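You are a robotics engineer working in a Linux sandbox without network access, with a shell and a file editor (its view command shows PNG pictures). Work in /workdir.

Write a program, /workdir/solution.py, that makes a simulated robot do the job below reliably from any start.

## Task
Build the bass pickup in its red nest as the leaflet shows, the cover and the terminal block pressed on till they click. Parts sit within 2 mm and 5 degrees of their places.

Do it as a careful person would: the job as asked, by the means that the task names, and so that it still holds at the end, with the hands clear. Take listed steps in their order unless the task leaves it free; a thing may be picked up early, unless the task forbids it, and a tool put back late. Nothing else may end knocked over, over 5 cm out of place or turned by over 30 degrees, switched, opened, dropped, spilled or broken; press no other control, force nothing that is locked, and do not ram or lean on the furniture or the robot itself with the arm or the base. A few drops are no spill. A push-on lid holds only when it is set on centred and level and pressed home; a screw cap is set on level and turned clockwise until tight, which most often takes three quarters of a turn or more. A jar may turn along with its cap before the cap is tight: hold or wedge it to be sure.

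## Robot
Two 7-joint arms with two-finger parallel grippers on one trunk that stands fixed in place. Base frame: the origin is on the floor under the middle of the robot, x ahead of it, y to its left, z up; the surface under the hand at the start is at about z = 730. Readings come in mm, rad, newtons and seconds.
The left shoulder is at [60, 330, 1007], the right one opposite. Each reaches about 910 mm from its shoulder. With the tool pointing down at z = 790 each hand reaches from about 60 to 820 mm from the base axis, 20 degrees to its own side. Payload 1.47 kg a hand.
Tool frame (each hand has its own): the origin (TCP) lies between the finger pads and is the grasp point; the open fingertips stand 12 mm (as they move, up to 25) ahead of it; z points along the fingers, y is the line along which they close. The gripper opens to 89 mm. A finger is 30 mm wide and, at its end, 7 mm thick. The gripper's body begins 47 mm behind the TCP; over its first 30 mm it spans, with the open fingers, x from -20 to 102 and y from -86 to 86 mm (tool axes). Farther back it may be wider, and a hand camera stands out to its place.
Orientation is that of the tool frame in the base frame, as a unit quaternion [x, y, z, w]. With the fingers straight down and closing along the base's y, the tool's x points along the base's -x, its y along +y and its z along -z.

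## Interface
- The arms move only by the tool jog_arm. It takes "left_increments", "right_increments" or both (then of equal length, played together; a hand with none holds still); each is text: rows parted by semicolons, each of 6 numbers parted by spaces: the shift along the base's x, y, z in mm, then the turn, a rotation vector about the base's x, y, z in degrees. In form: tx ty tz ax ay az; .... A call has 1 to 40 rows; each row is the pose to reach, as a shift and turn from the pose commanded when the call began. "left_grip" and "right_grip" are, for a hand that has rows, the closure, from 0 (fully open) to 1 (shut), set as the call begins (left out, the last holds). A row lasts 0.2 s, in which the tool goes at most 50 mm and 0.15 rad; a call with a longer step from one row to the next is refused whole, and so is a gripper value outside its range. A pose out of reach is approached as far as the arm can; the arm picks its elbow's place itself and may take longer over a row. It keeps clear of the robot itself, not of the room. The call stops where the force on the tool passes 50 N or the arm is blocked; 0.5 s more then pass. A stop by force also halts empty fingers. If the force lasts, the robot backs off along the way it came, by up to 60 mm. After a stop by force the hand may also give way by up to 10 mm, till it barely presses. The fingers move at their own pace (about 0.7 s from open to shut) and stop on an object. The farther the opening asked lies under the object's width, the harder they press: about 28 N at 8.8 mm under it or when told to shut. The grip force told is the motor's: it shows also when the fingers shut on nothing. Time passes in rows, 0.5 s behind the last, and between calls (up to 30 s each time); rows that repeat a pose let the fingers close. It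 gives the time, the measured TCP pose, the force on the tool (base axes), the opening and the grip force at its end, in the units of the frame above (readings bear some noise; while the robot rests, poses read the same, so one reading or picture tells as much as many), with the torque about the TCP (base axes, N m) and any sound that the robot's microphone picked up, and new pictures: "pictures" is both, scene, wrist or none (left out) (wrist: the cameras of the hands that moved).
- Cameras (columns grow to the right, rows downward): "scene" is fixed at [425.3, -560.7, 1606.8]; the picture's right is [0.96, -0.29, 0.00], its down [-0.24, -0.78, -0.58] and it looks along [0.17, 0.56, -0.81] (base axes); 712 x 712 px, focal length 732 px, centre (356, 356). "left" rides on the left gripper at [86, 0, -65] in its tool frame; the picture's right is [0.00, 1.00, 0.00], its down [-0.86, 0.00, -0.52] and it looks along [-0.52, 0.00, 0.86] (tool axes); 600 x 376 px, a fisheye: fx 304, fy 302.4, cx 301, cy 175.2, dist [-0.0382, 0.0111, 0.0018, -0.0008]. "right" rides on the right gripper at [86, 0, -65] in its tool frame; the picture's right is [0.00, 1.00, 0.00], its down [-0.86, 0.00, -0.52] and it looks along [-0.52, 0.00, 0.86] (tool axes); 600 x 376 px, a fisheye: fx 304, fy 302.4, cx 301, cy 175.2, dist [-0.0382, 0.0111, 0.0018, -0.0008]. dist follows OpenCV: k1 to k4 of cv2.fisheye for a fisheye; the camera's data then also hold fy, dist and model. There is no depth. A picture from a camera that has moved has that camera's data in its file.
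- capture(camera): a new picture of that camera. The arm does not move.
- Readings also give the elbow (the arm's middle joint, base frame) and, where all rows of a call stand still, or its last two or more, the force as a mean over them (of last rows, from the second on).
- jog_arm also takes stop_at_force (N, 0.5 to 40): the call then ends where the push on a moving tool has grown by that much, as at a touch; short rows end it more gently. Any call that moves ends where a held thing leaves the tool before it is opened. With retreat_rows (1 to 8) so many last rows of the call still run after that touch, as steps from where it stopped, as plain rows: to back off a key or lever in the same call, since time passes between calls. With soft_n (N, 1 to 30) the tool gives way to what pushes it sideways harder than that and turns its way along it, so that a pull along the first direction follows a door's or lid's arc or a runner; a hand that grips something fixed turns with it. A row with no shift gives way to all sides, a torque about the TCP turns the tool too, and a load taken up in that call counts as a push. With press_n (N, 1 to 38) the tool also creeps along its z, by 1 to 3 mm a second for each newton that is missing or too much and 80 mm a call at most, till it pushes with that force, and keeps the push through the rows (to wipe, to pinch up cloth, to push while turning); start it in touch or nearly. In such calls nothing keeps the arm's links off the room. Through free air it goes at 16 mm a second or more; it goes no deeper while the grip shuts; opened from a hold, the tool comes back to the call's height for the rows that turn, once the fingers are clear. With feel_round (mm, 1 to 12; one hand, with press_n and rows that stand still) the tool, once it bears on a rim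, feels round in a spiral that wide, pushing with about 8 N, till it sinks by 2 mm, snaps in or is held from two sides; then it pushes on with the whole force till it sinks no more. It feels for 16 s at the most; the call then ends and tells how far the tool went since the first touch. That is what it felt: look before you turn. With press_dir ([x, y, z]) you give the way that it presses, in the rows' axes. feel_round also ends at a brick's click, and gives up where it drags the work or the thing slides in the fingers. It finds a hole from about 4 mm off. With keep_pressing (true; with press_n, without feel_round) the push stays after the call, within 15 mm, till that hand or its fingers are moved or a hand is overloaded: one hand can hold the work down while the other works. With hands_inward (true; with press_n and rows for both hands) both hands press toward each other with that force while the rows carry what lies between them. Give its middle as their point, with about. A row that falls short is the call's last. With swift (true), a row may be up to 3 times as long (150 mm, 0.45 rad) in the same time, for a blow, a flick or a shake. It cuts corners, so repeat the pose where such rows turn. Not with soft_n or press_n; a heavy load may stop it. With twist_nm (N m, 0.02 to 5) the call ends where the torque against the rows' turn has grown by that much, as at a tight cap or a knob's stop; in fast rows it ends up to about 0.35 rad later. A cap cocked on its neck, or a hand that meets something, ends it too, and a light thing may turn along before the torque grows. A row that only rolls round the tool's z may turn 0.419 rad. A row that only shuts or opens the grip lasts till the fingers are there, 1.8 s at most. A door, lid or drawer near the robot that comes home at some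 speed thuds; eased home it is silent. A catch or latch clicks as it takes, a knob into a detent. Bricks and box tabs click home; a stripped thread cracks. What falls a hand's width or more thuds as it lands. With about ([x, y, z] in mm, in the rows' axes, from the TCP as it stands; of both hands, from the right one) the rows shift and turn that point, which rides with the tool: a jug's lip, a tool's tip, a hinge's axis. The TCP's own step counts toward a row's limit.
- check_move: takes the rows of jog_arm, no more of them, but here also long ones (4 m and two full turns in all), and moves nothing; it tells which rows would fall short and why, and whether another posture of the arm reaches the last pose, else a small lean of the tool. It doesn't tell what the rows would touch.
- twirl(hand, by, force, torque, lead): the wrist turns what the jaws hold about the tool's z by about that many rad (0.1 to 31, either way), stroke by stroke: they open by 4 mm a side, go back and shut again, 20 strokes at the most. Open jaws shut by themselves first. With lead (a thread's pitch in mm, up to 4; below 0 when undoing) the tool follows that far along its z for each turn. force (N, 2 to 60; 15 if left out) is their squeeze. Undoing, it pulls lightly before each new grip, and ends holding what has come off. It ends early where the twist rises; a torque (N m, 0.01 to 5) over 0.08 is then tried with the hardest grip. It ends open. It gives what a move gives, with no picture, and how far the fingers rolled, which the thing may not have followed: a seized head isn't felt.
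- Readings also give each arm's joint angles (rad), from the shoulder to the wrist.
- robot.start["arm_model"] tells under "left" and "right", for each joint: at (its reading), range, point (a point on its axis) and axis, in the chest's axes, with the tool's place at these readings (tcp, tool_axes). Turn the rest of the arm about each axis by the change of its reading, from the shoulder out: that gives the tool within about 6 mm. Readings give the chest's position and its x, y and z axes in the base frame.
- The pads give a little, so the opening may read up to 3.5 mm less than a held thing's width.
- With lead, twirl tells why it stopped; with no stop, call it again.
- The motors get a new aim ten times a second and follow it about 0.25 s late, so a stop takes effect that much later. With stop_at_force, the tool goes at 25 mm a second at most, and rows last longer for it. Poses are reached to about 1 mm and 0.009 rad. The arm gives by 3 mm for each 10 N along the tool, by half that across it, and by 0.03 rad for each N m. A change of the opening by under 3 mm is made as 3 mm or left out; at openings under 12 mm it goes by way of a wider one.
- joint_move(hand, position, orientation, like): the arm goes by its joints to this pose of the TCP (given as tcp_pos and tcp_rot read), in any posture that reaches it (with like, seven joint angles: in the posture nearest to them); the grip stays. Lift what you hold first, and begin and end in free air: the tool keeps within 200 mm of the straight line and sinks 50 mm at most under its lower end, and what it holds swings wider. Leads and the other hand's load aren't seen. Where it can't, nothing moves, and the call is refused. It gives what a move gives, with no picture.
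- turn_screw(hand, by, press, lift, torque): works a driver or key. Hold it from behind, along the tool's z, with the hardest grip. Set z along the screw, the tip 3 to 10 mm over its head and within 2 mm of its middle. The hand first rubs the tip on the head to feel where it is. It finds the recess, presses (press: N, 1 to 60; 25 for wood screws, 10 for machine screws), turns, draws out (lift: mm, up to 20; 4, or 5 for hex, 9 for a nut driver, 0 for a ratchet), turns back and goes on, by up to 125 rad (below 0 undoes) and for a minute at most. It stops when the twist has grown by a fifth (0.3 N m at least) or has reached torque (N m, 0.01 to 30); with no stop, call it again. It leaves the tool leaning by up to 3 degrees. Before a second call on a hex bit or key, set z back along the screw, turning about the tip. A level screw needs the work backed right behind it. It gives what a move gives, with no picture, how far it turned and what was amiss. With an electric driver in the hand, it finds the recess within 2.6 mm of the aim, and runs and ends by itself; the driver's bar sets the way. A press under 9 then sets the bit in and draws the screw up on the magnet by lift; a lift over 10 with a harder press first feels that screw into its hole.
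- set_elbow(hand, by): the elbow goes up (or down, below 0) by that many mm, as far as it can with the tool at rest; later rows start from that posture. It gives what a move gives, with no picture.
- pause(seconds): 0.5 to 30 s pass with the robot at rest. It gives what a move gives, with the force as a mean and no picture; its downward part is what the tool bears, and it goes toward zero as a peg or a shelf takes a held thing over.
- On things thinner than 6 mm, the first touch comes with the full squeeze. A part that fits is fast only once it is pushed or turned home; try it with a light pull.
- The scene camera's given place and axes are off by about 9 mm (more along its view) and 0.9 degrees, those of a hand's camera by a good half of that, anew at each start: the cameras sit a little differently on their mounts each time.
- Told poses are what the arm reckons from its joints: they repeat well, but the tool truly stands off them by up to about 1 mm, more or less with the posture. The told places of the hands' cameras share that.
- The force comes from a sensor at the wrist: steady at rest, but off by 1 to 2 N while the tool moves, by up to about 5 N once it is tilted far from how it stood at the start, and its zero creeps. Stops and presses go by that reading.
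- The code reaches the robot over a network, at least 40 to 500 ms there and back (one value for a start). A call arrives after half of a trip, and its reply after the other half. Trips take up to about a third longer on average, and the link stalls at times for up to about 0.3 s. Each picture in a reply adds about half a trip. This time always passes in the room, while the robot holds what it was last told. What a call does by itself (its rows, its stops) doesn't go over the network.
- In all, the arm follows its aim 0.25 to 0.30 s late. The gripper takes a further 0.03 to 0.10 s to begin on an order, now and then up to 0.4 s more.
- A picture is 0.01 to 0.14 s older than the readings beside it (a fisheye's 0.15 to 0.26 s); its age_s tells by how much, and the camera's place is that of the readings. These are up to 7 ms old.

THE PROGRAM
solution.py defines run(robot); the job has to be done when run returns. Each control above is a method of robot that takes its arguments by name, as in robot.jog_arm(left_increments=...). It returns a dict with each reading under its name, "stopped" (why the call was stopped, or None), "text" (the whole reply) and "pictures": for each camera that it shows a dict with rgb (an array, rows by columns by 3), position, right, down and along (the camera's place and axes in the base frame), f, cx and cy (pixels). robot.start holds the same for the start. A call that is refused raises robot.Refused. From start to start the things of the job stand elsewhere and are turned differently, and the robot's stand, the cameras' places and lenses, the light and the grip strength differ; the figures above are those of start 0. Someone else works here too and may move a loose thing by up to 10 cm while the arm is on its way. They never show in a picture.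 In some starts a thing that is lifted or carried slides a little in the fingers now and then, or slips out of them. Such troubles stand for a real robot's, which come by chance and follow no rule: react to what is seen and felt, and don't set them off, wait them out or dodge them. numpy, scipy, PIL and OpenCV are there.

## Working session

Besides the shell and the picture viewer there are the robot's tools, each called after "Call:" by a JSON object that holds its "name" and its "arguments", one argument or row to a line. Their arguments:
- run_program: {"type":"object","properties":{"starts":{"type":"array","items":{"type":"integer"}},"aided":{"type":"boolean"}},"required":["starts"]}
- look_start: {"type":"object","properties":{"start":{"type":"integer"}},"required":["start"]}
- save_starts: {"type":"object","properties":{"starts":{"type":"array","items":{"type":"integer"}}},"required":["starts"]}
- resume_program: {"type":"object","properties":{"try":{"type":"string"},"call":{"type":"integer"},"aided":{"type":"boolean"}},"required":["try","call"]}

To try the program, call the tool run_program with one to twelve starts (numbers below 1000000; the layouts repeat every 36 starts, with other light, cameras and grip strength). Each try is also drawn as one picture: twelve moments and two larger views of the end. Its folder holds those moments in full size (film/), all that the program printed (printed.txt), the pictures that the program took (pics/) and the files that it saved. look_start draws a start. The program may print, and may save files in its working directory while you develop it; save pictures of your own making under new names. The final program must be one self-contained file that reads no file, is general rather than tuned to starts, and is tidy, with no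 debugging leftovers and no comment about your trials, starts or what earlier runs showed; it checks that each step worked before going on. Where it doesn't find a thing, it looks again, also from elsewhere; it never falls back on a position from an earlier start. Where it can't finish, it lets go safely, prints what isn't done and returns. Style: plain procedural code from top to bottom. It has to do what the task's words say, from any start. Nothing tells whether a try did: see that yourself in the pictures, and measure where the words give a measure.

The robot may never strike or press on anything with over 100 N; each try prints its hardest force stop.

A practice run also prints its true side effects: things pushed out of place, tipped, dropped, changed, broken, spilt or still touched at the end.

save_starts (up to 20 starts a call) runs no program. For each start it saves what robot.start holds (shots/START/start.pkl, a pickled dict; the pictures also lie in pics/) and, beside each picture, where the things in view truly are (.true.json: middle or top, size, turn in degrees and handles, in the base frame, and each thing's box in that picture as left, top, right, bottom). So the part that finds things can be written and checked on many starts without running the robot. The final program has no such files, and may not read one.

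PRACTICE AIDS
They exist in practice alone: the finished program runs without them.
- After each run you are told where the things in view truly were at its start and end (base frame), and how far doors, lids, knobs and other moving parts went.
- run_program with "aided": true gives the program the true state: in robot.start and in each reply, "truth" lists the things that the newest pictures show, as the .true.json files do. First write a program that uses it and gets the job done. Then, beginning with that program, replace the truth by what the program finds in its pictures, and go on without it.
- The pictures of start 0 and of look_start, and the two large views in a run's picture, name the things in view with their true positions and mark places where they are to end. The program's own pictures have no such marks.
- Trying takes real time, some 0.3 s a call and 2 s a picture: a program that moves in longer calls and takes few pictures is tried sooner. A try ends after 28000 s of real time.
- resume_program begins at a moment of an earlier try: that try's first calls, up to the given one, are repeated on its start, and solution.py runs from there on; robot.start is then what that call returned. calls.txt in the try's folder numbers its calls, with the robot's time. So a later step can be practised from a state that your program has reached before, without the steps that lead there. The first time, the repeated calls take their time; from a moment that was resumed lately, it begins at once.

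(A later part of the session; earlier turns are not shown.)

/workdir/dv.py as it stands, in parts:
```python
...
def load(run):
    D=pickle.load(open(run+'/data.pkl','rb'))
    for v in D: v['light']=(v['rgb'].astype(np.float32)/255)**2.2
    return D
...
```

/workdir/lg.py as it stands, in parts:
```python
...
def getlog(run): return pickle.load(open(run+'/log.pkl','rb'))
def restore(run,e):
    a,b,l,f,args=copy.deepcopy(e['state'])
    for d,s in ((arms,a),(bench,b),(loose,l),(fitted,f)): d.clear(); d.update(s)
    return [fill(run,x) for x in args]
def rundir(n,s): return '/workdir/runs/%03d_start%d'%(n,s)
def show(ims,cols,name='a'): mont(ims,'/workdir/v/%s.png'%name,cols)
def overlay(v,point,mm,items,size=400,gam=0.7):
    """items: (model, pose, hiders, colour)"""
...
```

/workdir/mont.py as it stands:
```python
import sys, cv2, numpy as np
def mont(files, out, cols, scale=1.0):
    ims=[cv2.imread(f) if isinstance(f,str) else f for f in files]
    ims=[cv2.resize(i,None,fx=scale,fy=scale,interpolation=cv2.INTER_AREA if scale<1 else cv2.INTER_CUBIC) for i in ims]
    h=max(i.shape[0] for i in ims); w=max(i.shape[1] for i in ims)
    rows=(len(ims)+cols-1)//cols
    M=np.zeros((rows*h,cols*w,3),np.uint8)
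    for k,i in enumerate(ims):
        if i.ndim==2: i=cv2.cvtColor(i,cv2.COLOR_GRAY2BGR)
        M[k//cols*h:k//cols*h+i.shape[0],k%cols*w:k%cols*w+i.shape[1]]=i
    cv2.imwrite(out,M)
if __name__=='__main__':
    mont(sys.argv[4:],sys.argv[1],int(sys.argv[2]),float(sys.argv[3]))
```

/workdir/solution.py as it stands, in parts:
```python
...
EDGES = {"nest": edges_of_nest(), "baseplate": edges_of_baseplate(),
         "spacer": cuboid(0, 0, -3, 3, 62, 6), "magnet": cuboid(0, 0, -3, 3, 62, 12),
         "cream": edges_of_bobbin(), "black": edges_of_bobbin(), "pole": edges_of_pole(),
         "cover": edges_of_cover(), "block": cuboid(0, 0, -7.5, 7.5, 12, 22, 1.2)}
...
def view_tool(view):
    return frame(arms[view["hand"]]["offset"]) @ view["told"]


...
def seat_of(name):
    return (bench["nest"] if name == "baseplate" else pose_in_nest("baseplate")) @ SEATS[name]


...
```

Call:
{"name": "run_program", "arguments": {
  "starts": [144,145,146,147,148,149,150,151],
  "aided": true
}}

```text
start 144: the program ran to its end; ended at 259 s after 121 calls; force stops 0; side effects: none; picture: runs/013_start144/film.png
truly, at the start (base frame, mm): pickup baseplate middle [575.0, 33.0, 750.0], turned -71.0 degrees; bar magnet middle [677.0, 115.0, 751.0], turned -90.0 degrees; maple spacer middle [667.0, 215.0, 751.0], turned -90.0 degrees; maple spacer middle [707.0, 215.0, 751.0], turned -90.0 degrees; black coil bobbin middle [575.0, 257.0, 746.0], turned 57.0 degrees; cream coil bobbin middle [860.0, 243.0, 746.0], turned -26.0 degrees; pole piece middle [540.0, -84.0, 751.0], turned -145.0 degrees; pole piece middle [770.0, -225.0, 751.0], turned -108.0 degrees; pole piece middle [794.0, -367.0, 751.0], turned 1.0 degrees; pole piece middle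 [508.0, -161.0, 741.0], turned 106.0 degrees; pole piece middle [615.0, -81.0, 751.0], turned -19.0 degrees; pole piece middle [521.0, -187.0, 741.0], turned -69.0 degrees; pole piece middle [717.0, -233.0, 751.0], turned -95.0 degrees; pole piece middle [770.0, -345.0, 751.0], turned 78.0 degrees; pickup cover middle [541.0, -313.0, 750.0], turned 99.0 degrees; terminal block middle [666.0, -254.0, 746.0], turned -23.0 degrees
truly, at the end (base frame, mm): pickup baseplate middle [703.0, -77.0, 772.0], turned -90.0 degrees; bar magnet middle [677.0, 115.0, 751.0], turned -90.0 degrees; maple spacer middle [641.0, 116.0, 743.0], turned -116.0 degrees; maple spacer middle [707.0, 215.0, 751.0], turned -90.0 degrees; black coil bobbin middle [575.0, 257.0, 746.0], turned 57.0 degrees; cream coil bobbin middle [860.0, 243.0, 746.0], turned -26.0 degrees; pole piece middle [540.0, -84.0, 751.0], turned -145.0 degrees; pole piece middle [770.0, -225.0, 751.0], turned -108.0 degrees; pole piece middle [794.0, -367.0, 751.0], turned 1.0 degrees; pole piece middle [615.0, -81.0, 751.0], turned -19.0 degrees; pole piece middle [717.0, -233.0, 751.0], turned -95.0 degrees; pole piece middle [770.0, -345.0, 751.0], turned 78.0 degrees; pickup cover middle [541.0, -313.0, 750.0], turned 99.0 degrees; terminal block middle [666.0, -254.0, 746.0], turned -23.0 degrees
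Not done: spacer 1, spacer 2, magnet, cream bobbin, black bobbin, pole 1, pole 2, pole 3, pole 4, pole 5, pole 6, pole 7, pole 8, cover, block

start 145: the program ran to its end; ended at 131 s after 39 calls; force stops 0; side effects: none; picture: runs/013_start145/film.png
truly, at the start (base frame, mm): pickup baseplate middle [457.0, 234.0, 748.0], turned 57.0 degrees; bar magnet middle [627.0, 265.0, 751.0], turned -90.0 degrees; maple spacer middle [617.0, 365.0, 751.0], turned -90.0 degrees; maple spacer middle [657.0, 365.0, 751.0], turned -90.0 degrees; black coil bobbin middle [703.0, 445.0, 746.0], turned -94.0 degrees; cream coil bobbin middle [805.0, 379.0, 746.0], turned -179.0 degrees; pole piece middle [631.0, -40.0, 751.0], turned 41.0 degrees; pole piece middle [721.0, -12.0, 751.0], turned -112.0 degrees; pole piece middle [509.0, 0.0, 751.0], turned -156.0 degrees; pole piece middle [548.0, 84.0, 751.0], turned -47.0 degrees; pole piece middle [662.0, -47.0, 751.0], turned 150.0 degrees; pole piece middle [588.0, -154.0, 751.0], turned 8.0 degrees; pole piece middle [667.0, -288.0, 751.0], turned 141.0 degrees; pole piece middle [749.0, -246.0, 751.0], turned 132.0 degrees; pickup cover middle [528.0, -229.0, 750.0], turned 65.0 degrees; terminal block middle [715.0, -111.0, 746.0], turned 177.0 degrees
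truly, at the end (base frame, mm): pickup baseplate middle [457.0, 234.0, 748.0], turned 57.0 degrees; bar magnet middle [627.0, 265.0, 751.0], turned -90.0 degrees; maple spacer middle [617.0, 365.0, 751.0], turned -90.0 degrees; maple spacer middle [657.0, 365.0, 751.0], turned -90.0 degrees; black coil bobbin middle [703.0, 445.0, 746.0], turned -94.0 degrees; cream coil bobbin middle [805.0, 379.0, 746.0], turned -179.0 degrees; pole piece middle [721.0, -12.0, 751.0], turned -112.0 degrees; pole piece middle [509.0, 0.0, 751.0], turned -156.0 degrees; pole piece middle [548.0, 84.0, 751.0], turned -47.0 degrees; pole piece middle [588.0, -154.0, 751.0], turned 8.0 degrees; pole piece middle [667.0, -288.0, 751.0], turned 141.0 degrees; pole piece middle [749.0, -246.0, 751.0], turned 132.0 degrees; pickup cover middle [528.0, -229.0, 750.0], turned 65.0 degrees; terminal block middle [715.0, -111.0, 746.0], turned 177.0 degrees
Not done: baseplate, spacer 1, spacer 2, magnet, cream bobbin, black bobbin, pole 1, pole 2, pole 3, pole 4, pole 5, pole 6, pole 7, pole 8, cover, block

start 146: the program ran to its end; ended at 136 s after 39 calls; force stops 0; side effects: none; picture: runs/013_start146/film.png
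truly, at the start (base frame, mm): pickup baseplate middle [459.0, -40.0, 747.0], turned 85.0 degrees; bar magnet middle [627.0, 215.0, 751.0], turned -90.0 degrees; maple spacer middle [617.0, 315.0, 751.0], turned -90.0 degrees; maple spacer middle [657.0, 315.0, 751.0], turned -90.0 degrees; black coil bobbin middle [506.0, 213.0, 746.0], turned -71.0 degrees; cream coil bobbin middle [782.0, 344.0, 746.0], turned -176.0 degrees; pole piece middle [741.0, -128.0, 751.0], turned -11.0 degrees; pole piece middle [553.0, -5.0, 751.0], turned -26.0 degrees; pole piece middle [669.0, -112.0, 751.0], turned -110.0 degrees; pole piece middle [749.0, -7.0, 751.0], turned -173.0 degrees; pole piece middle [466.0, 123.0, 735.0], turned 84.0 degrees; pole piece middle [717.0, -145.0, 751.0], turned -43.0 degrees; pole piece middle [706.0, -361.0, 751.0], turned -171.0 degrees; pole piece middle [754.0, -284.0, 751.0], turned 41.0 degrees; pickup cover middle [469.0, -202.0, 748.0], turned -115.0 degrees; terminal block middle [529.0, 68.0, 746.0], turned -112.0 degrees
truly, at the end (base frame, mm): pickup baseplate middle [459.0, -40.0, 747.0], turned 85.0 degrees; bar magnet middle [627.0, 215.0, 751.0], turned -90.0 degrees; maple spacer middle [617.0, 315.0, 751.0], turned -90.0 degrees; maple spacer middle [657.0, 315.0, 751.0], turned -90.0 degrees; black coil bobbin middle [506.0, 213.0, 746.0], turned -71.0 degrees; cream coil bobbin middle [782.0, 344.0, 746.0], turned -176.0 degrees; pole piece middle [741.0, -128.0, 751.0], turned -11.0 degrees; pole piece middle [553.0, -5.0, 751.0], turned -26.0 degrees; pole piece middle [669.0, -112.0, 751.0], turned -110.0 degrees; pole piece middle [749.0, -7.0, 751.0], turned -173.0 degrees; pole piece middle [466.0, 123.0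, 735.0], turned 84.0 degrees; pole piece middle [717.0, -145.0, 751.0], turned -43.0 degrees; pole piece middle [706.0, -361.0, 751.0], turned -171.0 degrees; pole piece middle [754.0, -284.0, 751.0], turned 41.0 degrees; pickup cover middle [469.0, -202.0, 748.0], turned -115.0 degrees; terminal block middle [529.0, 68.0, 746.0], turned -112.0 degrees
Not done: baseplate, spacer 1, spacer 2, magnet, cream bobbin, black bobbin, pole 1, pole 2, pole 3, pole 4, pole 5, pole 6, pole 7, pole 8, cover, block

start 147: the program ran to its end; ended at 132 s after 39 calls; force stops 0; side effects: none; picture: runs/013_start147/film.png
truly, at the start (base frame, mm): pickup baseplate middle [467.0, 150.0, 748.0], turned 83.0 degrees; bar magnet middle [628.0, 165.0, 751.0], turned -90.0 degrees; maple spacer middle [618.0, 265.0, 751.0], turned -90.0 degrees; maple spacer middle [658.0, 265.0, 751.0], turned -90.0 degrees; black coil bobbin middle [713.0, 141.0, 746.0], turned -168.0 degrees; cream coil bobbin middle [810.0, 302.0, 746.0], turned 36.0 degrees; pole piece middle [549.0, -254.0, 751.0], turned 31.0 degrees; pole piece middle [703.0, -138.0, 751.0], turned 149.0 degrees; pole piece middle [624.0, -426.0, 751.0], turned 157.0 degrees; pole piece middle [668.0, -332.0, 751.0], turned -105.0 degrees; pole piece middle [516.0, -60.0, 751.0], turned -147.0 degrees; pole piece middle [756.0, -266.0, 751.0], turned 17.0 degrees; pole piece middle [754.0, -78.0, 751.0], turned 129.0 degrees; pole piece middle [492.0, -211.0, 751.0], turned -39.0 degrees; pickup cover middle [444.0, -128.0, 745.0], turned 66.0 degrees; terminal block middle [569.0, 0.0, 746.0], turned 162.0 degrees
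truly, at the end (base frame, mm): pickup baseplate middle [467.0, 150.0, 748.0], turned 83.0 degrees; bar magnet middle [628.0, 165.0, 751.0], turned -90.0 degrees; maple spacer middle [618.0, 265.0, 751.0], turned -90.0 degrees; maple spacer middle [658.0, 265.0, 751.0], turned -90.0 degrees; black coil bobbin middle [713.0, 141.0, 746.0], turned -168.0 degrees; cream coil bobbin middle [810.0, 302.0, 746.0], turned 36.0 degrees; pole piece middle [549.0, -254.0, 751.0], turned 31.0 degrees; pole piece middle [703.0, -138.0, 751.0], turned 149.0 degrees; pole piece middle [624.0, -426.0, 751.0], turned 157.0 degrees; pole piece middle [668.0, -332.0, 751.0], turned -105.0 degrees; pole piece middle [516.0, -60.0, 751.0], turned -147.0 degrees; pole piece middle [756.0, -266.0, 751.0], turned 17.0 degrees; pole piece middle [754.0, -78.0, 751.0], turned 129.0 degrees; pole piece middle [492.0, -211.0, 751.0], turned -39.0 degrees; pickup cover middle [444.0, -128.0, 745.0], turned 66.0 degrees; terminal block middle [569.0, 0.0, 746.0], turned 162.0 degrees
Not done: baseplate, spacer 1, spacer 2, magnet, cream bobbin, black bobbin, pole 1, pole 2, pole 3, pole 4, pole 5, pole 6, pole 7, pole 8, cover, block

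start 148: the program ran to its end; ended at 127 s after 39 calls; force stops 0; side effects: none; picture: runs/013_start148/film.png
truly, at the start (base frame, mm): pickup baseplate middle [513.0, -3.0, 748.0], turned 64.0 degrees; bar magnet middle [677.0, 65.0, 751.0], turned -90.0 degrees; maple spacer middle [667.0, 165.0, 751.0], turned -90.0 degrees; maple spacer middle [707.0, 165.0, 751.0], turned -90.0 degrees; black coil bobbin middle [662.0, 259.0, 746.0], turned 19.0 degrees; cream coil bobbin middle [817.0, 154.0, 746.0], turned -170.0 degrees; pole piece middle [726.0, -395.0, 751.0], turned -76.0 degrees; pole piece middle [529.0, -170.0, 751.0], turned 19.0 degrees; pole piece middle [490.0, -330.0, 741.0], turned -71.0 degrees; pole piece middle [756.0, -283.0, 751.0], turned -116.0 degrees; pole piece middle [626.0, -102.0, 751.0], turned -164.0 degrees; pole piece middle [684.0, -262.0, 751.0], turned -118.0 degrees; pole piece middle [629.0, -343.0, 751.0], turned 165.0 degrees; pole piece middle [807.0, -201.0, 751.0], turned 167.0 degrees; pickup cover middle [547.0, -423.0, 750.0], turned -16.0 degrees; terminal block middle [716.0, -425.0, 746.0], turned -23.0 degrees
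truly, at the end (base frame, mm): pickup baseplate middle [513.0, -3.0, 748.0], turned 64.0 degrees; bar magnet middle [677.0, 65.0, 751.0], turned -90.0 degrees; maple spacer middle [667.0, 165.0, 751.0], turned -90.0 degrees; maple spacer middle [707.0, 165.0, 751.0], turned -90.0 degrees; black coil bobbin middle [662.0, 259.0, 746.0], turned 19.0 degrees; cream coil bobbin middle [817.0, 154.0, 746.0], turned -170.0 degrees; pole piece middle [726.0, -395.0, 751.0], turned -76.0 degrees; pole piece middle [529.0, -170.0, 751.0], turned 19.0 degrees; pole piece middle [490.0, -330.0, 741.0], turned -71.0 degrees; pole piece middle [756.0, -283.0, 751.0], turned -116.0 degrees; pole piece middle [626.0, -102.0, 751.0], turned -164.0 degrees; pole piece middle [684.0, -262.0, 751.0], turned -118.0 degrees; pole piece middle [629.0, -343.0, 751.0], turned 165.0 degrees; pole piece middle [807.0, -201.0, 751.0], turned 167.0 degrees; pickup cover middle [547.0, -423.0, 750.0], turned -16.0 degrees; terminal block middle [716.0, -425.0, 746.0], turned -23.0 degrees
Not done: baseplate, spacer 1, spacer 2, magnet, cream bobbin, black bobbin, pole 1, pole 2, pole 3, pole 4, pole 5, pole 6, pole 7, pole 8, cover, block

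start 149: the program ran to its end; ended at 555 s after 243 calls; force stops 0; side effects: none; picture: runs/013_start149/film.png
truly, at the start (base frame, mm): pickup baseplate middle [584.0, 344.0, 750.0], turned -17.0 degrees; bar magnet middle [678.0, 215.0, 751.0], turned -90.0 degrees; maple spacer middle [668.0, 315.0, 751.0], turned -90.0 degrees; maple spacer middle [708.0, 315.0, 751.0], turned -90.0 degrees; black coil bobbin middle [745.0, 206.0, 746.0], turned 90.0 degrees; cream coil bobbin middle [815.0, 70.0, 746.0], turned -114.0 degrees; pole piece middle [644.0, -94.0, 751.0], turned 0.0 degrees; pole piece middle [502.0, -126.0, 741.0], turned 37.0 degrees; pole piece middle [634.0, 47.0, 751.0], turned -143.0 degrees; pole piece middle [580.0, -273.0, 751.0], turned 73.0 degrees; pole piece middle [601.0, -82.0, 751.0], turned 174.0 degrees; pole piece middle [545.0, -137.0, 751.0], turned 78.0 degrees; pole piece middle [738.0, -366.0, 751.0], turned 110.0 degrees; pole piece middle [602.0, -244.0, 751.0], turned 83.0 degrees; pickup cover middle [509.0, -30.0, 747.0], turned -140.0 degrees; terminal block middle [607.0, -309.0, 746.0], turned 65.0 degrees
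truly, at the end (base frame, mm): pickup baseplate middle [702.0, 23.0, 772.0], turned -90.0 degrees; maple spacer middle [683.0, 33.0, 768.0], turned -90.0 degrees; black coil bobbin middle [691.0, 33.0, 778.0], turned 90.0 degrees; cream coil bobbin middle [714.0, 33.0, 778.0], turned -90.0 degrees; pole piece middle [714.0, 61.0, 778.0], turned 15.0 degrees; pole piece middle [691.0, 4.0, 779.0], turned 15.0 degrees; pole piece middle [714.0, 42.0, 778.0], turned -135.0 degrees; pole piece middle [691.0, 61.0, 778.0], turned 84.0 degrees; pole piece middle [714.0, 23.0, 778.0], turned -150.0 degrees; pole piece middle [691.0, 23.0, 779.0], turned 40.0 degrees; pole piece middle [691.0, 42.0, 778.0], turned 173.0 degrees; pole piece middle [714.0, 4.0, 778.0], turned 33.0 degrees; pickup cover middle [509.0, -30.0, 747.0], turned -140.0 degrees; terminal block middle [607.0, -309.0, 746.0], turned 65.0 degrees
Not done: cover, block

start 150: the program ran to its end; ended at 612 s after 248 calls; force stops 0; side effects: none; picture: runs/013_start150/film.png
truly, at the start (base frame, mm): pickup baseplate middle [593.0, 355.0, 750.0], turned 11.0 degrees; bar magnet middle [627.0, 165.0, 751.0], turned -90.0 degrees; maple spacer middle [617.0, 265.0, 751.0], turned -90.0 degrees; maple spacer middle [657.0, 265.0, 751.0], turned -90.0 degrees; black coil bobbin middle [547.0, 178.0, 746.0], turned 148.0 degrees; cream coil bobbin middle [767.0, 15.0, 746.0], turned 80.0 degrees; pole piece middle [661.0, -142.0, 751.0], turned -124.0 degrees; pole piece middle [586.0, -79.0, 751.0], turned -122.0 degrees; pole piece middle [495.0, -155.0, 751.0], turned 146.0 degrees; pole piece middle [606.0, -217.0, 751.0], turned 75.0 degrees; pole piece middle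 [623.0, -343.0, 751.0], turned 86.0 degrees; pole piece middle [752.0, -83.0, 751.0], turned 9.0 degrees; pole piece middle [585.0, -30.0, 751.0], turned -165.0 degrees; pole piece middle [670.0, -234.0, 751.0], turned -179.0 degrees; pickup cover middle [455.0, -54.0, 747.0], turned -54.0 degrees; terminal block middle [751.0, -115.0, 746.0], turned -48.0 degrees
truly, at the end (base frame, mm): pickup baseplate middle [652.0, -27.0, 772.0], turned -90.0 degrees; maple spacer middle [632.0, -17.0, 768.0], turned -90.0 degrees; black coil bobbin middle [641.0, -17.0, 778.0], turned 90.0 degrees; cream coil bobbin middle [664.0, -17.0, 778.0], turned 90.0 degrees; pole piece middle [664.0, -27.0, 778.0], turned -44.0 degrees; pole piece middle [664.0, 11.0, 778.0], turned 165.0 degrees; pole piece middle [641.0, -45.0, 779.0], turned 164.0 degrees; pole piece middle [664.0, -46.0, 778.0], turned 90.0 degrees; pole piece middle [641.0, -8.0, 778.0], turned 163.0 degrees; pole piece middle [641.0, 11.0, 778.0], turned 5.0 degrees; pole piece middle [664.0, -8.0, 778.0], turned 79.0 degrees; pole piece middle [641.0, -27.0, 779.0], turned 166.0 degrees; pickup cover middle [455.0, -54.0, 747.0], turned -54.0 degrees; terminal block middle [751.0, -115.0, 746.0], turned -48.0 degrees
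Not done: cover, block

start 151: the program ran to its end; ended at 2055 s after 464 calls; force stops 0; side effects: none; picture: runs/013_start151/film.png
truly, at the start (base frame, mm): pickup baseplate middle [439.0, 167.0, 746.0], turned 6.0 degrees; bar magnet middle [628.0, 265.0, 751.0], turned -90.0 degrees; maple spacer middle [618.0, 365.0, 751.0], turned -90.0 degrees; maple spacer middle [658.0, 365.0, 751.0], turned -90.0 degrees; black coil bobbin middle [714.0, 253.0, 746.0], turned 98.0 degrees; cream coil bobbin middle [767.0, 18.0, 746.0], turned 106.0 degrees; pole piece middle [741.0, -141.0, 751.0], turned -138.0 degrees; pole piece middle [491.0, -69.0, 751.0], turned 105.0 degrees; pole piece middle [715.0, -186.0, 751.0], turned -70.0 degrees; pole piece middle [568.0, 3.0, 751.0], turned 131.0 degrees; pole piece middle [461.0, -97.0, 735.0], turned 90.0 degrees; pole piece middle [593.0, -179.0, 751.0], turned -171.0 degrees; pole piece middle [527.0, -33.0, 751.0], turned -145.0 degrees; pole piece middle [546.0, -216.0, 751.0], turned -142.0 degrees; pickup cover middle [560.0, -109.0, 750.0], turned -93.0 degrees; terminal block middle [436.0, -16.0, 736.0], turned 65.0 degrees
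truly, at the end (base frame, mm): pickup baseplate middle [652.0, 81.0, 774.0], turned -71.0 degrees; bar magnet middle [628.0, 265.0, 751.0], turned -90.0 degrees; maple spacer middle [684.0, 87.0, 765.0], turned 105.0 degrees; maple spacer middle [660.0, 348.0, 751.0], turned -82.0 degrees; black coil bobbin middle [714.0, 253.0, 746.0], turned 98.0 degrees; cream coil bobbin middle [767.0, 18.0, 746.0], turned 106.0 degrees; pole piece middle [741.0, -141.0, 751.0], turned -138.0 degrees; pole piece middle [491.0, -69.0, 751.0], turned 105.0 degrees; pole piece middle [715.0, -186.0, 751.0], turned -70.0 degrees; pole piece middle [568.0, 3.0, 751.0], turned 131.0 degrees; pole piece middle [461.0, -97.0, 735.0], turned 90.0 degrees; pole piece middle [593.0, -179.0, 751.0], turned -171.0 degrees; pole piece middle [527.0, -33.0, 751.0], turned -145.0 degrees; pole piece middle [546.0, -216.0, 751.0], turned -142.0 degrees; pickup cover middle [560.0, -109.0, 750.0], turned -93.0 degrees; terminal block middle [436.0, -16.0, 736.0], turned 65.0 degrees
Not done: spacer 2, magnet, cream bobbin, black bobbin, pole 1, pole 2, pole 3, pole 4, pole 5, pole 6, pole 7, pole 8, cover, block
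```

```bash
cd /workdir; for s in 145 147 148; do grep -v "calibrate\|map_parts" runs/013_start$s/log.txt | head -4 | cut -c1-170; done; echo; for s in 149 150; do grep -A4 "install pole 8" runs/013_start$s/log.txt | cut -c1-170; done; echo; grep -v "calibrate\|map_parts" runs/013_start144/log.txt | head -40 | cut -c1-170; echo;  grep -v "calibrate\|map_parts" runs/013_start151/log.txt | head -30 | cut -c1-170
```

```text
  51.6 c14 plan baseplate NONE at [457.89 233.21 739.7   -3.56  -7.05  56.59]
  61.8 c15 examine baseplate #15 [458.19 233.56 738.25] d[ 0.3   0.35 -1.45] lean 10
  61.8 c15 plan baseplate NONE at [458.19 233.56 738.25  -4.72  -8.79  57.2 ]
  61.8 c15 plan baseplate NONE at [458.19 233.56 738.25  -4.72  -8.79  57.2 ]
  53.1 c14 plan baseplate NONE at [470.7  149.94 740.61 -10.66 -11.74  82.85]
  63.0 c15 examine baseplate #15 [469.6  149.51 739.82] d[-1.1  -0.43 -0.79] lean 15
  63.0 c15 plan baseplate NONE at [469.6  149.51 739.82  -9.22 -13.22  83.43]
  63.0 c15 plan baseplate NONE at [469.6  149.51 739.82  -9.22 -13.22  83.43]
   4.0 c1    ! the arm was blocked (upper arm on something outside)  F  w 
  21.6 c6    ! the arm was blocked  F [0.3 0.  0.2] w 88.7
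  42.4 c12    ! the arm was blocked (forearm on something outside)  F [-0.2 -0.2 -0.3] w 88.7
  43.9 c13    ! the arm was blocked  F [-0.1 -0.1 -0.4] w 88.7

 479.8 c217 install pole 8 True ==========
 479.8 c217 plan cover NONE at [508.36 -29.31 745.99  -2.73  -8.12  39.06]
 482.8 c218 examine cover #218 [508.34 -29.86 746.07] d[-0.02 -0.54  0.07] lean 9
 482.8 c218 plan cover NONE at [508.34 -29.86 746.07  -2.46  -8.36  39.21]
 482.8 c218 plan cover NONE at [508.34 -29.86 746.07  -2.46  -8.36  39.21]
 533.9 c222 install pole 8 True ==========
 533.9 c222 plan cover NONE at [454.23 -53.88 746.2   -9.13  -4.39 126.34]
 537.0 c223 examine cover #223 [454.13 -54.54 745.34] d[-0.1  -0.67 -0.86] lean 9
 537.0 c223 plan cover NONE at [454.13 -54.54 745.34  -9.97  -5.85 126.13]
 537.0 c223 plan cover NONE at [454.13 -54.54 745.34  -9.97  -5.85 126.13]

  22.0 c6    ! the arm was blocked  F [ 0.2 -0.2  0. ] w 88.8
  66.8 c15    ! the arm was blocked  F [-0.4 -0.3 -0.1] w 88.8
  71.7 c16 examine baseplate #16 [574.5   31.9  741.79] d[-0.1  -1.61  0.51] lean 0
  77.0 c19 lower free left [-0.12  0.05  0.7 ] F [-0.3 -0.1 -0.2]
  80.4 c21 take baseplate right tilt 0 cost 1.5 drop 0.0 open 64 seat True w 54.0 
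  83.2 c22 sight_held baseplate #22 [-0.38 -0.08  0.49 -0.21  0.19 -0.07] 0.50
  83.2 c22 sight_seat    d[ 0.51 -0.39  0.38  0.    0.07  0.09] err [-0.56  0.74 12.41  0.05 -0.16 -0.44]
  84.9 c23 sight_held baseplate #23 [ 0.04  0.06 -0.02  0.01 -0.01  0.04] 0.50
  84.9 c23 sight_seat    d[ 0.83 -0.91  0.14 -0.03  0.13  0.05] err [-0.2   0.34  5.38  0.07 -0.18  0.15]
  88.1 c25 lower free left [0.14 0.01 0.98] F [ 0.1 -0.8  2.3]
  92.1 c26    ! it sank and bears again, or is held from two sides {'l went since the first touch': [0.3, -0.2, 0.0]} F [-0.9 -0.9  1.4] w 54.0
  92.1 c26 feel_in baseplate True [ 0.44 -0.09 -0.62] drop 0.0
  97.0 c29 sight_seat    d[ 0.07 -0.49  0.24  0.11 -0.29  0.31]
  97.0 c29 sight_fitted baseplate #29 [ 0.48 -0.15 -0.13 -0.09  1.01 -0.16] 0.38
  97.0 c29 install baseplate True ==========
 104.5 c31 examine spacer #31 [667.15 216.83 750.39] d[-1.86  1.11 -0.4 ] lean 0
 109.6 c34 lower free left [ 0.42 -0.95  0.19] F [ 0.4 -0.2  0.1]
 112.7 c36 take spacer left tilt -0 cost 4.4 drop 0.0 open 16 seat False w 5.7 
 114.7 c37    ! the held thing left the tool  F [ 0.6  0.3 -0.4] w 0.0
 114.7 c37 set_down spacer False
 118.6 c39 search_near spacer True
 122.8 c40    ! the arm was blocked  F [-0.4 -0.5  0.2] w 88.8
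 127.3 c41 examine spacer #41 [636.36 110.09 750.8 ] d[-0.4  -0.38 -0.22] lean 0
 132.4 c44 lower free left [0.06 0.42 0.15] F [-0.3 -0.5  0.1]
 136.6 c47 take spacer right tilt 7 cost 2.4 drop 0.0 open 16 seat True w 15.9 FAILED
 138.4 c48 examine spacer #48 [635.08 109.07 750.51] d[-1.28 -1.02 -0.29] lean 0
 143.4 c51 lower free left [-0.66 -0.31  0.15] F [-0.2 -0.8  0.7]
 147.4 c54 take spacer right tilt 14 cost 5.4 drop 0.0 open 16 seat True w 15.9 FAILED
 149.4 c55 examine spacer #55 [637.13 108.85 750.05] d[ 2.05 -0.22 -0.45] lean 0
 154.4 c58 lower free left [ 0.4   0.33 -0.19] F [-0.6 -0.2  0.3]
 158.5 c61 take spacer right tilt -0 cost 6.2 drop 0.0 open 16 seat True w 15.9 FAILED
 160.2 c62 examine spacer #62 [635.94 109.65 749.98] d[-1.2   0.8  -0.07] lean 0
 165.3 c65 lower free left [ 0.22  0.22 -0.1 ] F [-0.1 -0.4  0.4]
 169.4 c68 take spacer right tilt 7 cost 7.1 drop 0.0 open 16 seat True w 15.9 FAILED
 171.1 c69 examine spacer #69 [636.13 109.03 749.66] d[ 0.19 -0.63 -0.32] lean 0
 176.2 c72 lower free left [-0.03 -0.2   0.09] F [ 0.  -0.8  0.2]
 180.2 c75 take spacer right tilt 14 cost 7.8 drop 0.0 open 16 seat True w 15.9 FAILED
 182.2 c76 examine spacer #76 [635.73 109.22 749.32] d[-0.4   0.2  -0.34] lean 0
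 187.2 c79 lower free left [0.36 0.38 0.06] F [ 0.7 -1.1  0.4]
 191.3 c82 take spacer right tilt 26 cost 9.4 drop 0.0 open 16 seat True w 15.9 FAILED

  62.6 c15 examine baseplate #15 NONE
  65.5 c16 search_near baseplate False
 111.4 c29 examine baseplate #29 [406.46 211.7  732.75] d[-4.61 -0.01  2.15] lean 1
 113.4 c30 examine baseplate #30 [396.77 212.36 732.36] d[-9.7   0.65 -0.39] lean 1
 115.3 c31 examine baseplate #31 [395.51 212.39 732.45] d[-1.25  0.03  0.09] lean 1
 120.2 c34 lower free left [-0.2   0.31  0.07] F [0.2 0.  0. ]
 123.1 c36 take baseplate left tilt 0 cost 1.6 drop 0.0 open 64 seat True w 53.9 
 131.8 c37 sight_held baseplate #37 [-0.33  0.02 -0.67 -0.03 -0.1   0.22] 0.22
 131.8 c37 sight_seat    d[-0.78 -0.09  0.42 -0.03  0.06  0.14] err [ 0.68  0.2  11.66 -0.06 -0.4  -0.09]
 133.3 c38 sight_held baseplate #38 [-0.24  0.03  0.04 -0.33 -0.06 -0.02] 0.28
 133.3 c38 sight_seat    d[-0.85 -0.06  0.81 -0.01 -0.08  0.16] err [-0.12  0.22  5.35 -0.21  0.1  -0.12]
 135.8 c40 lower touch left [0.24 0.47 4.52] F [-0.1  0.1  0.1]
 153.0 c41    !  {'l went since the first touch': [-4.2, -2.5, -1.5]} F [ 0.5 -1.9  4.1] w 53.9
 153.0 c41 feel_in baseplate True [-3.86 -3.03  1.12] drop 0.0
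 157.9 c44 sight_seat    d[-0.64  0.32  0.46  0.09 -0.06  0.29]
 157.9 c44 sight_fitted baseplate #44 [-0.55 -0.85  0.29 -0.07  0.64 -0.45] 0.25
 157.9 c44 install baseplate True ==========
 160.9 c45 examine spacer #45 [617.86 364.54 748.69] d[ 0.12  0.01 -0.17] lean 0
 165.5 c48 lower free left [0.44 0.1  0.23] F [0.  0.1 0. ]
 168.0 c50 take spacer left tilt -0 cost 0.3 drop 0.0 open 16 seat True w 5.6 
 174.4 c51 sight_held spacer #51 [-0.57 -0.04  0.07 -0.    1.06 -0.03] 0.69
 174.4 c51 sight_seat    d[-0.64 -1.14  0.27  0.24  0.19  0.7 ] err [ 0.3   1.24 11.96 -0.34  0.47 -0.45]
 176.0 c52 sight_held spacer #52 [-0.26 -0.01 -0.14  0.    0.47 -0.  ] 0.65
 176.0 c52 sight_seat    d[-0.88 -1.09  0.12  0.14  0.1   0.75] err [ 0.44 -0.06  5.1   0.14  0.37  0.02]
 178.4 c54 lower touch left [-0.03 -0.74  5.72] F [-0.2 -0.1  0.5]
 195.6 c55    !  {'l went since the first touch': [0.1, -3.9, -1.9]} F [ 1.3 -0.1  3.1] w 5.6
 212.5 c56    !  {'l went since the first touch': [-6.8, -1.3, 1.6]} F [ 2.5 -1.4  4.9] w 5.6
 212.5 c56 feel_in spacer 1 False [-6.63 -5.94  3.72] drop 0.0
 214.1 c57 sight_held spacer #57 [-0.14 -0.02 -0.04 -0.02  0.41 -0.17] 0.68
 214.1 c57 sight_seat    d[-0.47 -0.57 -0.   -0.01 -0.01  0.53] err [ 4.51 -8.43  5.18 -0.1   0.42  2.2 ]
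```

```bash
cd /workdir && ls -l --time-style=full-iso runs/013_start14[49]/{solution.py,log.pkl} runs/013_start151/log.pkl | cut -c30-; cat > t13.py <<'EOF'
exec(open('/workdir/lg.py').read())
run=rundir(13,151); L=getlog(run)
ims=[]
for e in L[:14]:
    if e['fn'] in('examine','sight_held','sight_fitted'):
        a=restore(run,e); v=a[0]
        if e['fn']=='examine': P=e['result'] if e['result'] is not None else a[2]
        elif e['fn']=='sight_held': P=view_tool(v)@e['result'][0]
        else: P=seat_of('baseplate')@e['result'][0]
        ims.append(overlay(v,P[:3,3],110,[(EDGES['baseplate'],P,[],(0,255,255))],450))
show(ims[:8],4)
EOF
python3 t13.py; python3 mont.py v/b.png 2 0.7 runs/013_start148/film.png runs/013_start144/film.png
```

```text
985 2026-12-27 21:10:05.621343327 +0000 runs/013_start144/log.pkl
612 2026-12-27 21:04:59.307844830 +0000 runs/013_start144/solution.py
911 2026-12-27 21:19:25.853366956 +0000 runs/013_start149/log.pkl
612 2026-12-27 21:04:21.691131135 +0000 runs/013_start149/solution.py
659 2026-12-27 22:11:15.165498102 +0000 runs/013_start151/log.pkl
```

View /workdir/v/a.png

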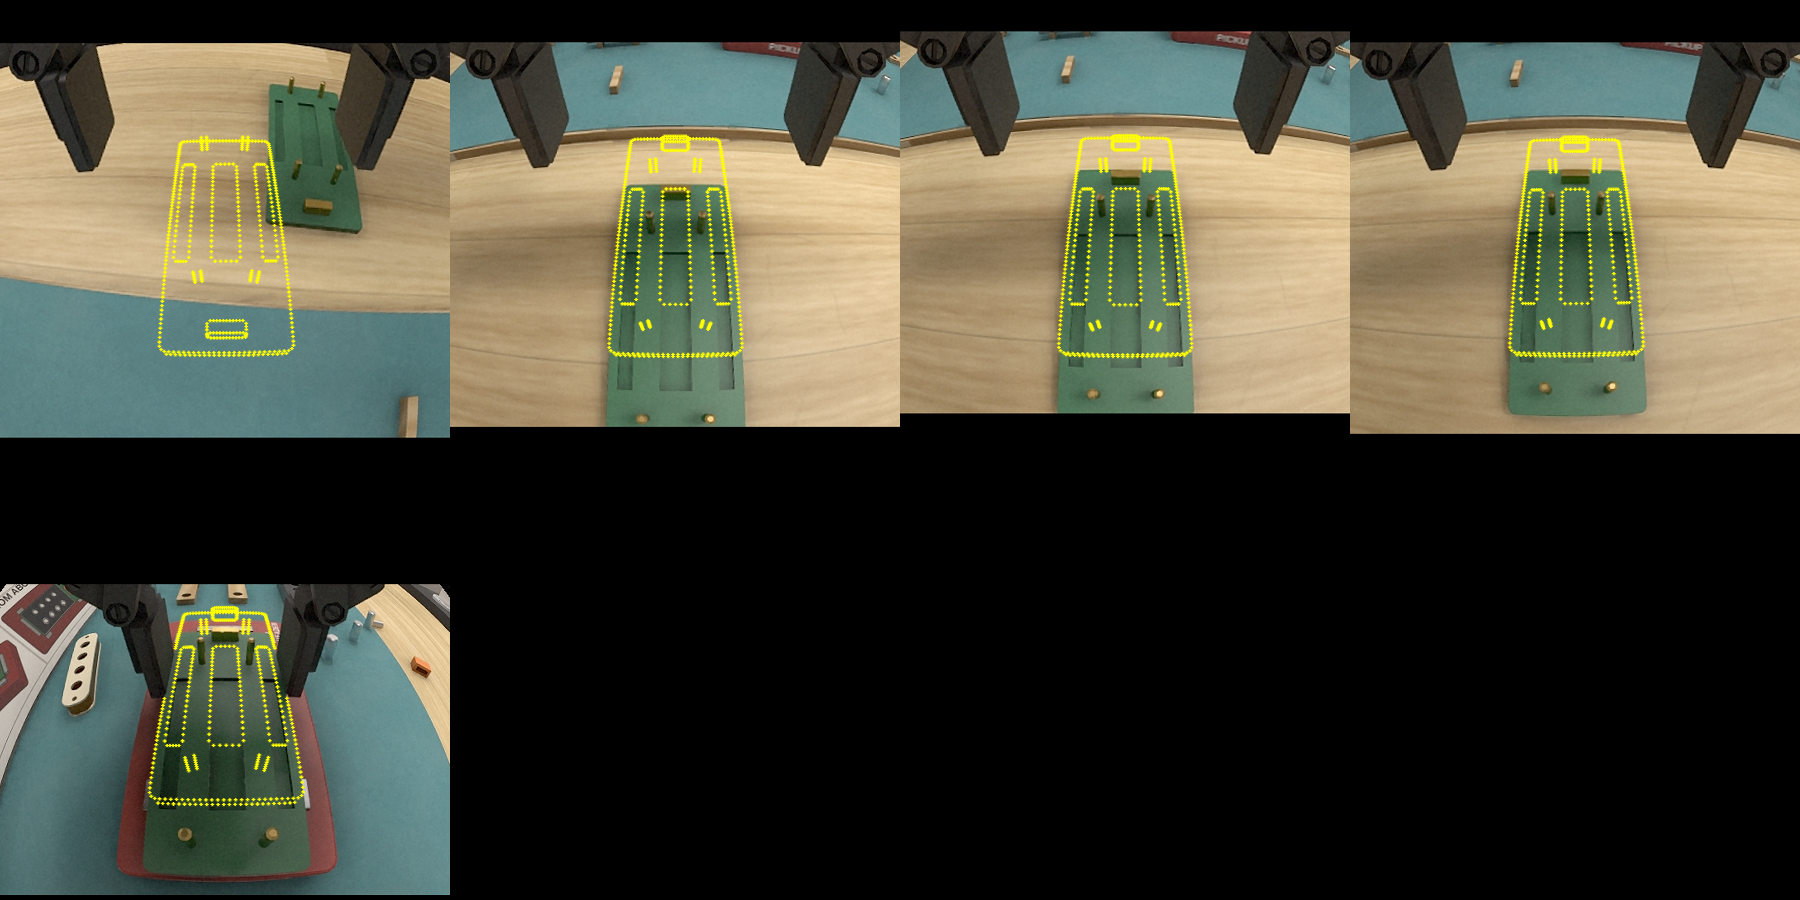

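View /workdir/runs/013_start148/film.png

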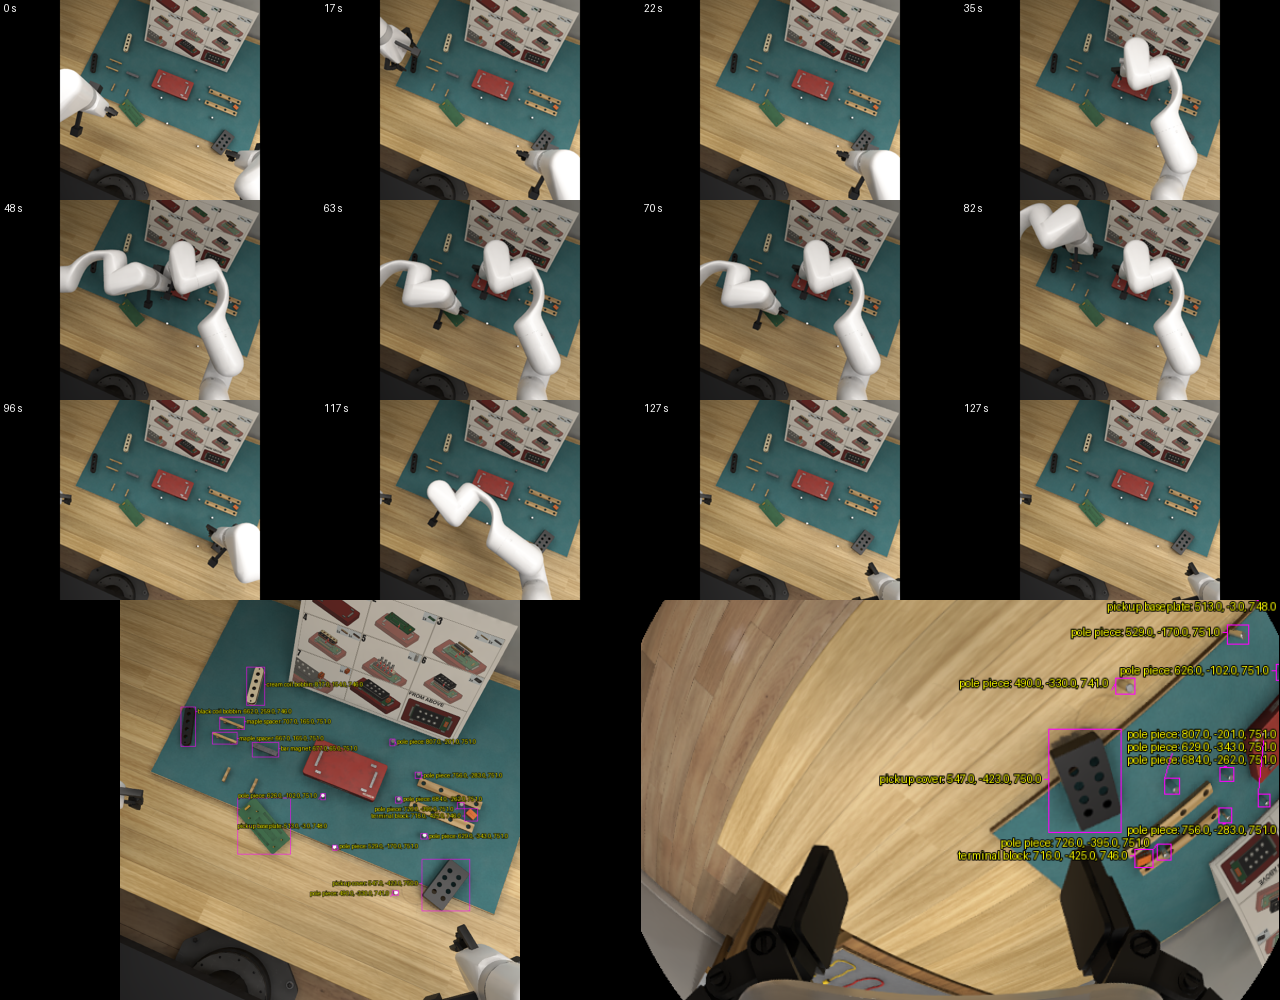

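```bash
cd /workdir && grep -c "blocked" runs/013_start*/log.txt; grep "blocked" runs/013_start148/log.txt runs/013_start144/log.txt| cut -c1-150; python3 - <<'EOF'
import glob,cv2,numpy as np
from mont import mont
f=sorted(glob.glob('/workdir/runs/013_start148/pics/*.png')); print([x.split('/')[-1] for x in f[:14]])
mont([f[0],f[1],f[3],f[4],f[5],f[6]],'/workdir/v/a.png',3,0.9)
EOF
python3 - <<'EOF'
import pickle
for s in (0,4,5,2,14):
    d=pickle.load(open('/workdir/shots/%d/start.pkl'%s,'rb')); print(s,{k:d[k] for k in d if 'joint a' in k or 'elbow' in k or 'tcp_pos' in k})
EOF
```

```text
runs/013_start144/log.txt:4
runs/013_start145/log.txt:0
runs/013_start146/log.txt:0
runs/013_start147/log.txt:0
runs/013_start148/log.txt:6
runs/013_start149/log.txt:0
runs/013_start150/log.txt:0
runs/013_start151/log.txt:0
runs/013_start148/log.txt:   4.0 c1    ! the arm was blocked (upper arm on something outside)  F  w 
runs/013_start148/log.txt:  21.6 c6    ! the arm was blocked  F [0.3 0.  0.2] w 88.7
runs/013_start148/log.txt:  42.4 c12    ! the arm was blocked (forearm on something outside)  F [-0.2 -0.2 -0.3] w 88.7
runs/013_start148/log.txt:  43.9 c13    ! the arm was blocked  F [-0.1 -0.1 -0.4] w 88.7
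runs/013_start148/log.txt:  77.3 c23    ! the arm was blocked (forearm on something outside)  F [ 0.1 -0.3 -0.2] w 88.7
runs/013_start148/log.txt:  92.3 c28    ! the arm was blocked (upper arm on something outside)  F [0.2 0.1 0.1] w 88.7
runs/013_start144/log.txt:  22.0 c6    ! the arm was blocked  F [ 0.2 -0.2  0. ] w 88.8
runs/013_start144/log.txt:  66.8 c15    ! the arm was blocked  F [-0.4 -0.3 -0.1] w 88.8
runs/013_start144/log.txt: 122.8 c40    ! the arm was blocked  F [-0.4 -0.5  0.2] w 88.8
runs/013_start144/log.txt: 258.2 c120    ! the arm was blocked  F [ 0.5  0.6 -0.4] w 15.9
['000_left.png', '000_right.png', '000_scene.png', '004_left.png', '005_left.png', '007_left.png', '010_right.png', '011_right.png', '013_right.png', '014_right.png', '016_right.png', '019_left.png', '020_left.png', '022_left.png']
0 {'left_tcp_pos': [448.2, 114.7, 1009.7], 'left_joint angles': [0.555, -0.11, -0.045, 2.039, -0.005, 1.213, -2.63], 'left_elbow': [77.9, 321.0, 1303.9], 'right_tcp_pos': [439.8, -261.1, 1053.0], 'right_joint angles': [1.569, -0.777, -0.979, 2.07, -0.62, 1.571, -2.389], 'right_elbow': [103.0, -515.1, 1236.0]}
4 {'left_tcp_pos': [384.8, 72.8, 1058.9], 'left_joint angles': [0.696, -0.222, -0.023, 2.011, -0.005, 1.351, -2.466], 'left_elbow': [51.1, 339.2, 1304.0], 'right_tcp_pos': [480.1, -401.4, 988.0], 'right_joint angles': [-1.051, -0.237, 0.817, 2.149, 0.188, 1.164, 2.819], 'right_elbow': [76.2, -281.0, 1300.1]}
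5 {'left_tcp_pos': [442.4, 136.6, 999.0], 'left_joint angles': [0.7, -0.161, -0.216, 2.117, -0.038, 1.18, -2.642], 'left_elbow': [70.0, 336.0, 1304.1], 'right_tcp_pos': [406.6, -220.9, 1042.8], 'right_joint angles': [1.361, -0.634, -0.803, 2.187, -0.445, 1.44, -2.414], 'right_elbow': [67.0, -478.9, 1264.9]}
2 {'left_tcp_pos': [437.7, 149.7, 991.5], 'left_joint angles': [0.691, -0.19, -0.229, 2.168, -0.047, 1.159, -2.656], 'left_elbow': [64.1, 342.0, 1303.9], 'right_tcp_pos': [483.1, -254.1, 989.0], 'right_joint angles': [1.358, -0.332, -1.066, 2.128, -0.311, 1.196, -2.71], 'right_elbow': [90.0, -409.0, 1292.0]}
14 {'left_tcp_pos': [428.1, 175.2, 1028.8], 'left_joint angles': [0.686, -0.276, -0.255, 2.138, -0.072, 1.272, -2.679], 'left_elbow': [44.8, 360.0, 1303.0], 'right_tcp_pos': [376.5, -106.9, 1082.1], 'right_joint angles': [0.85, -0.316, -0.197, 2.025, -0.061, 1.426, -2.471], 'right_elbow': [40.1, -367.9, 1301.9]}
```

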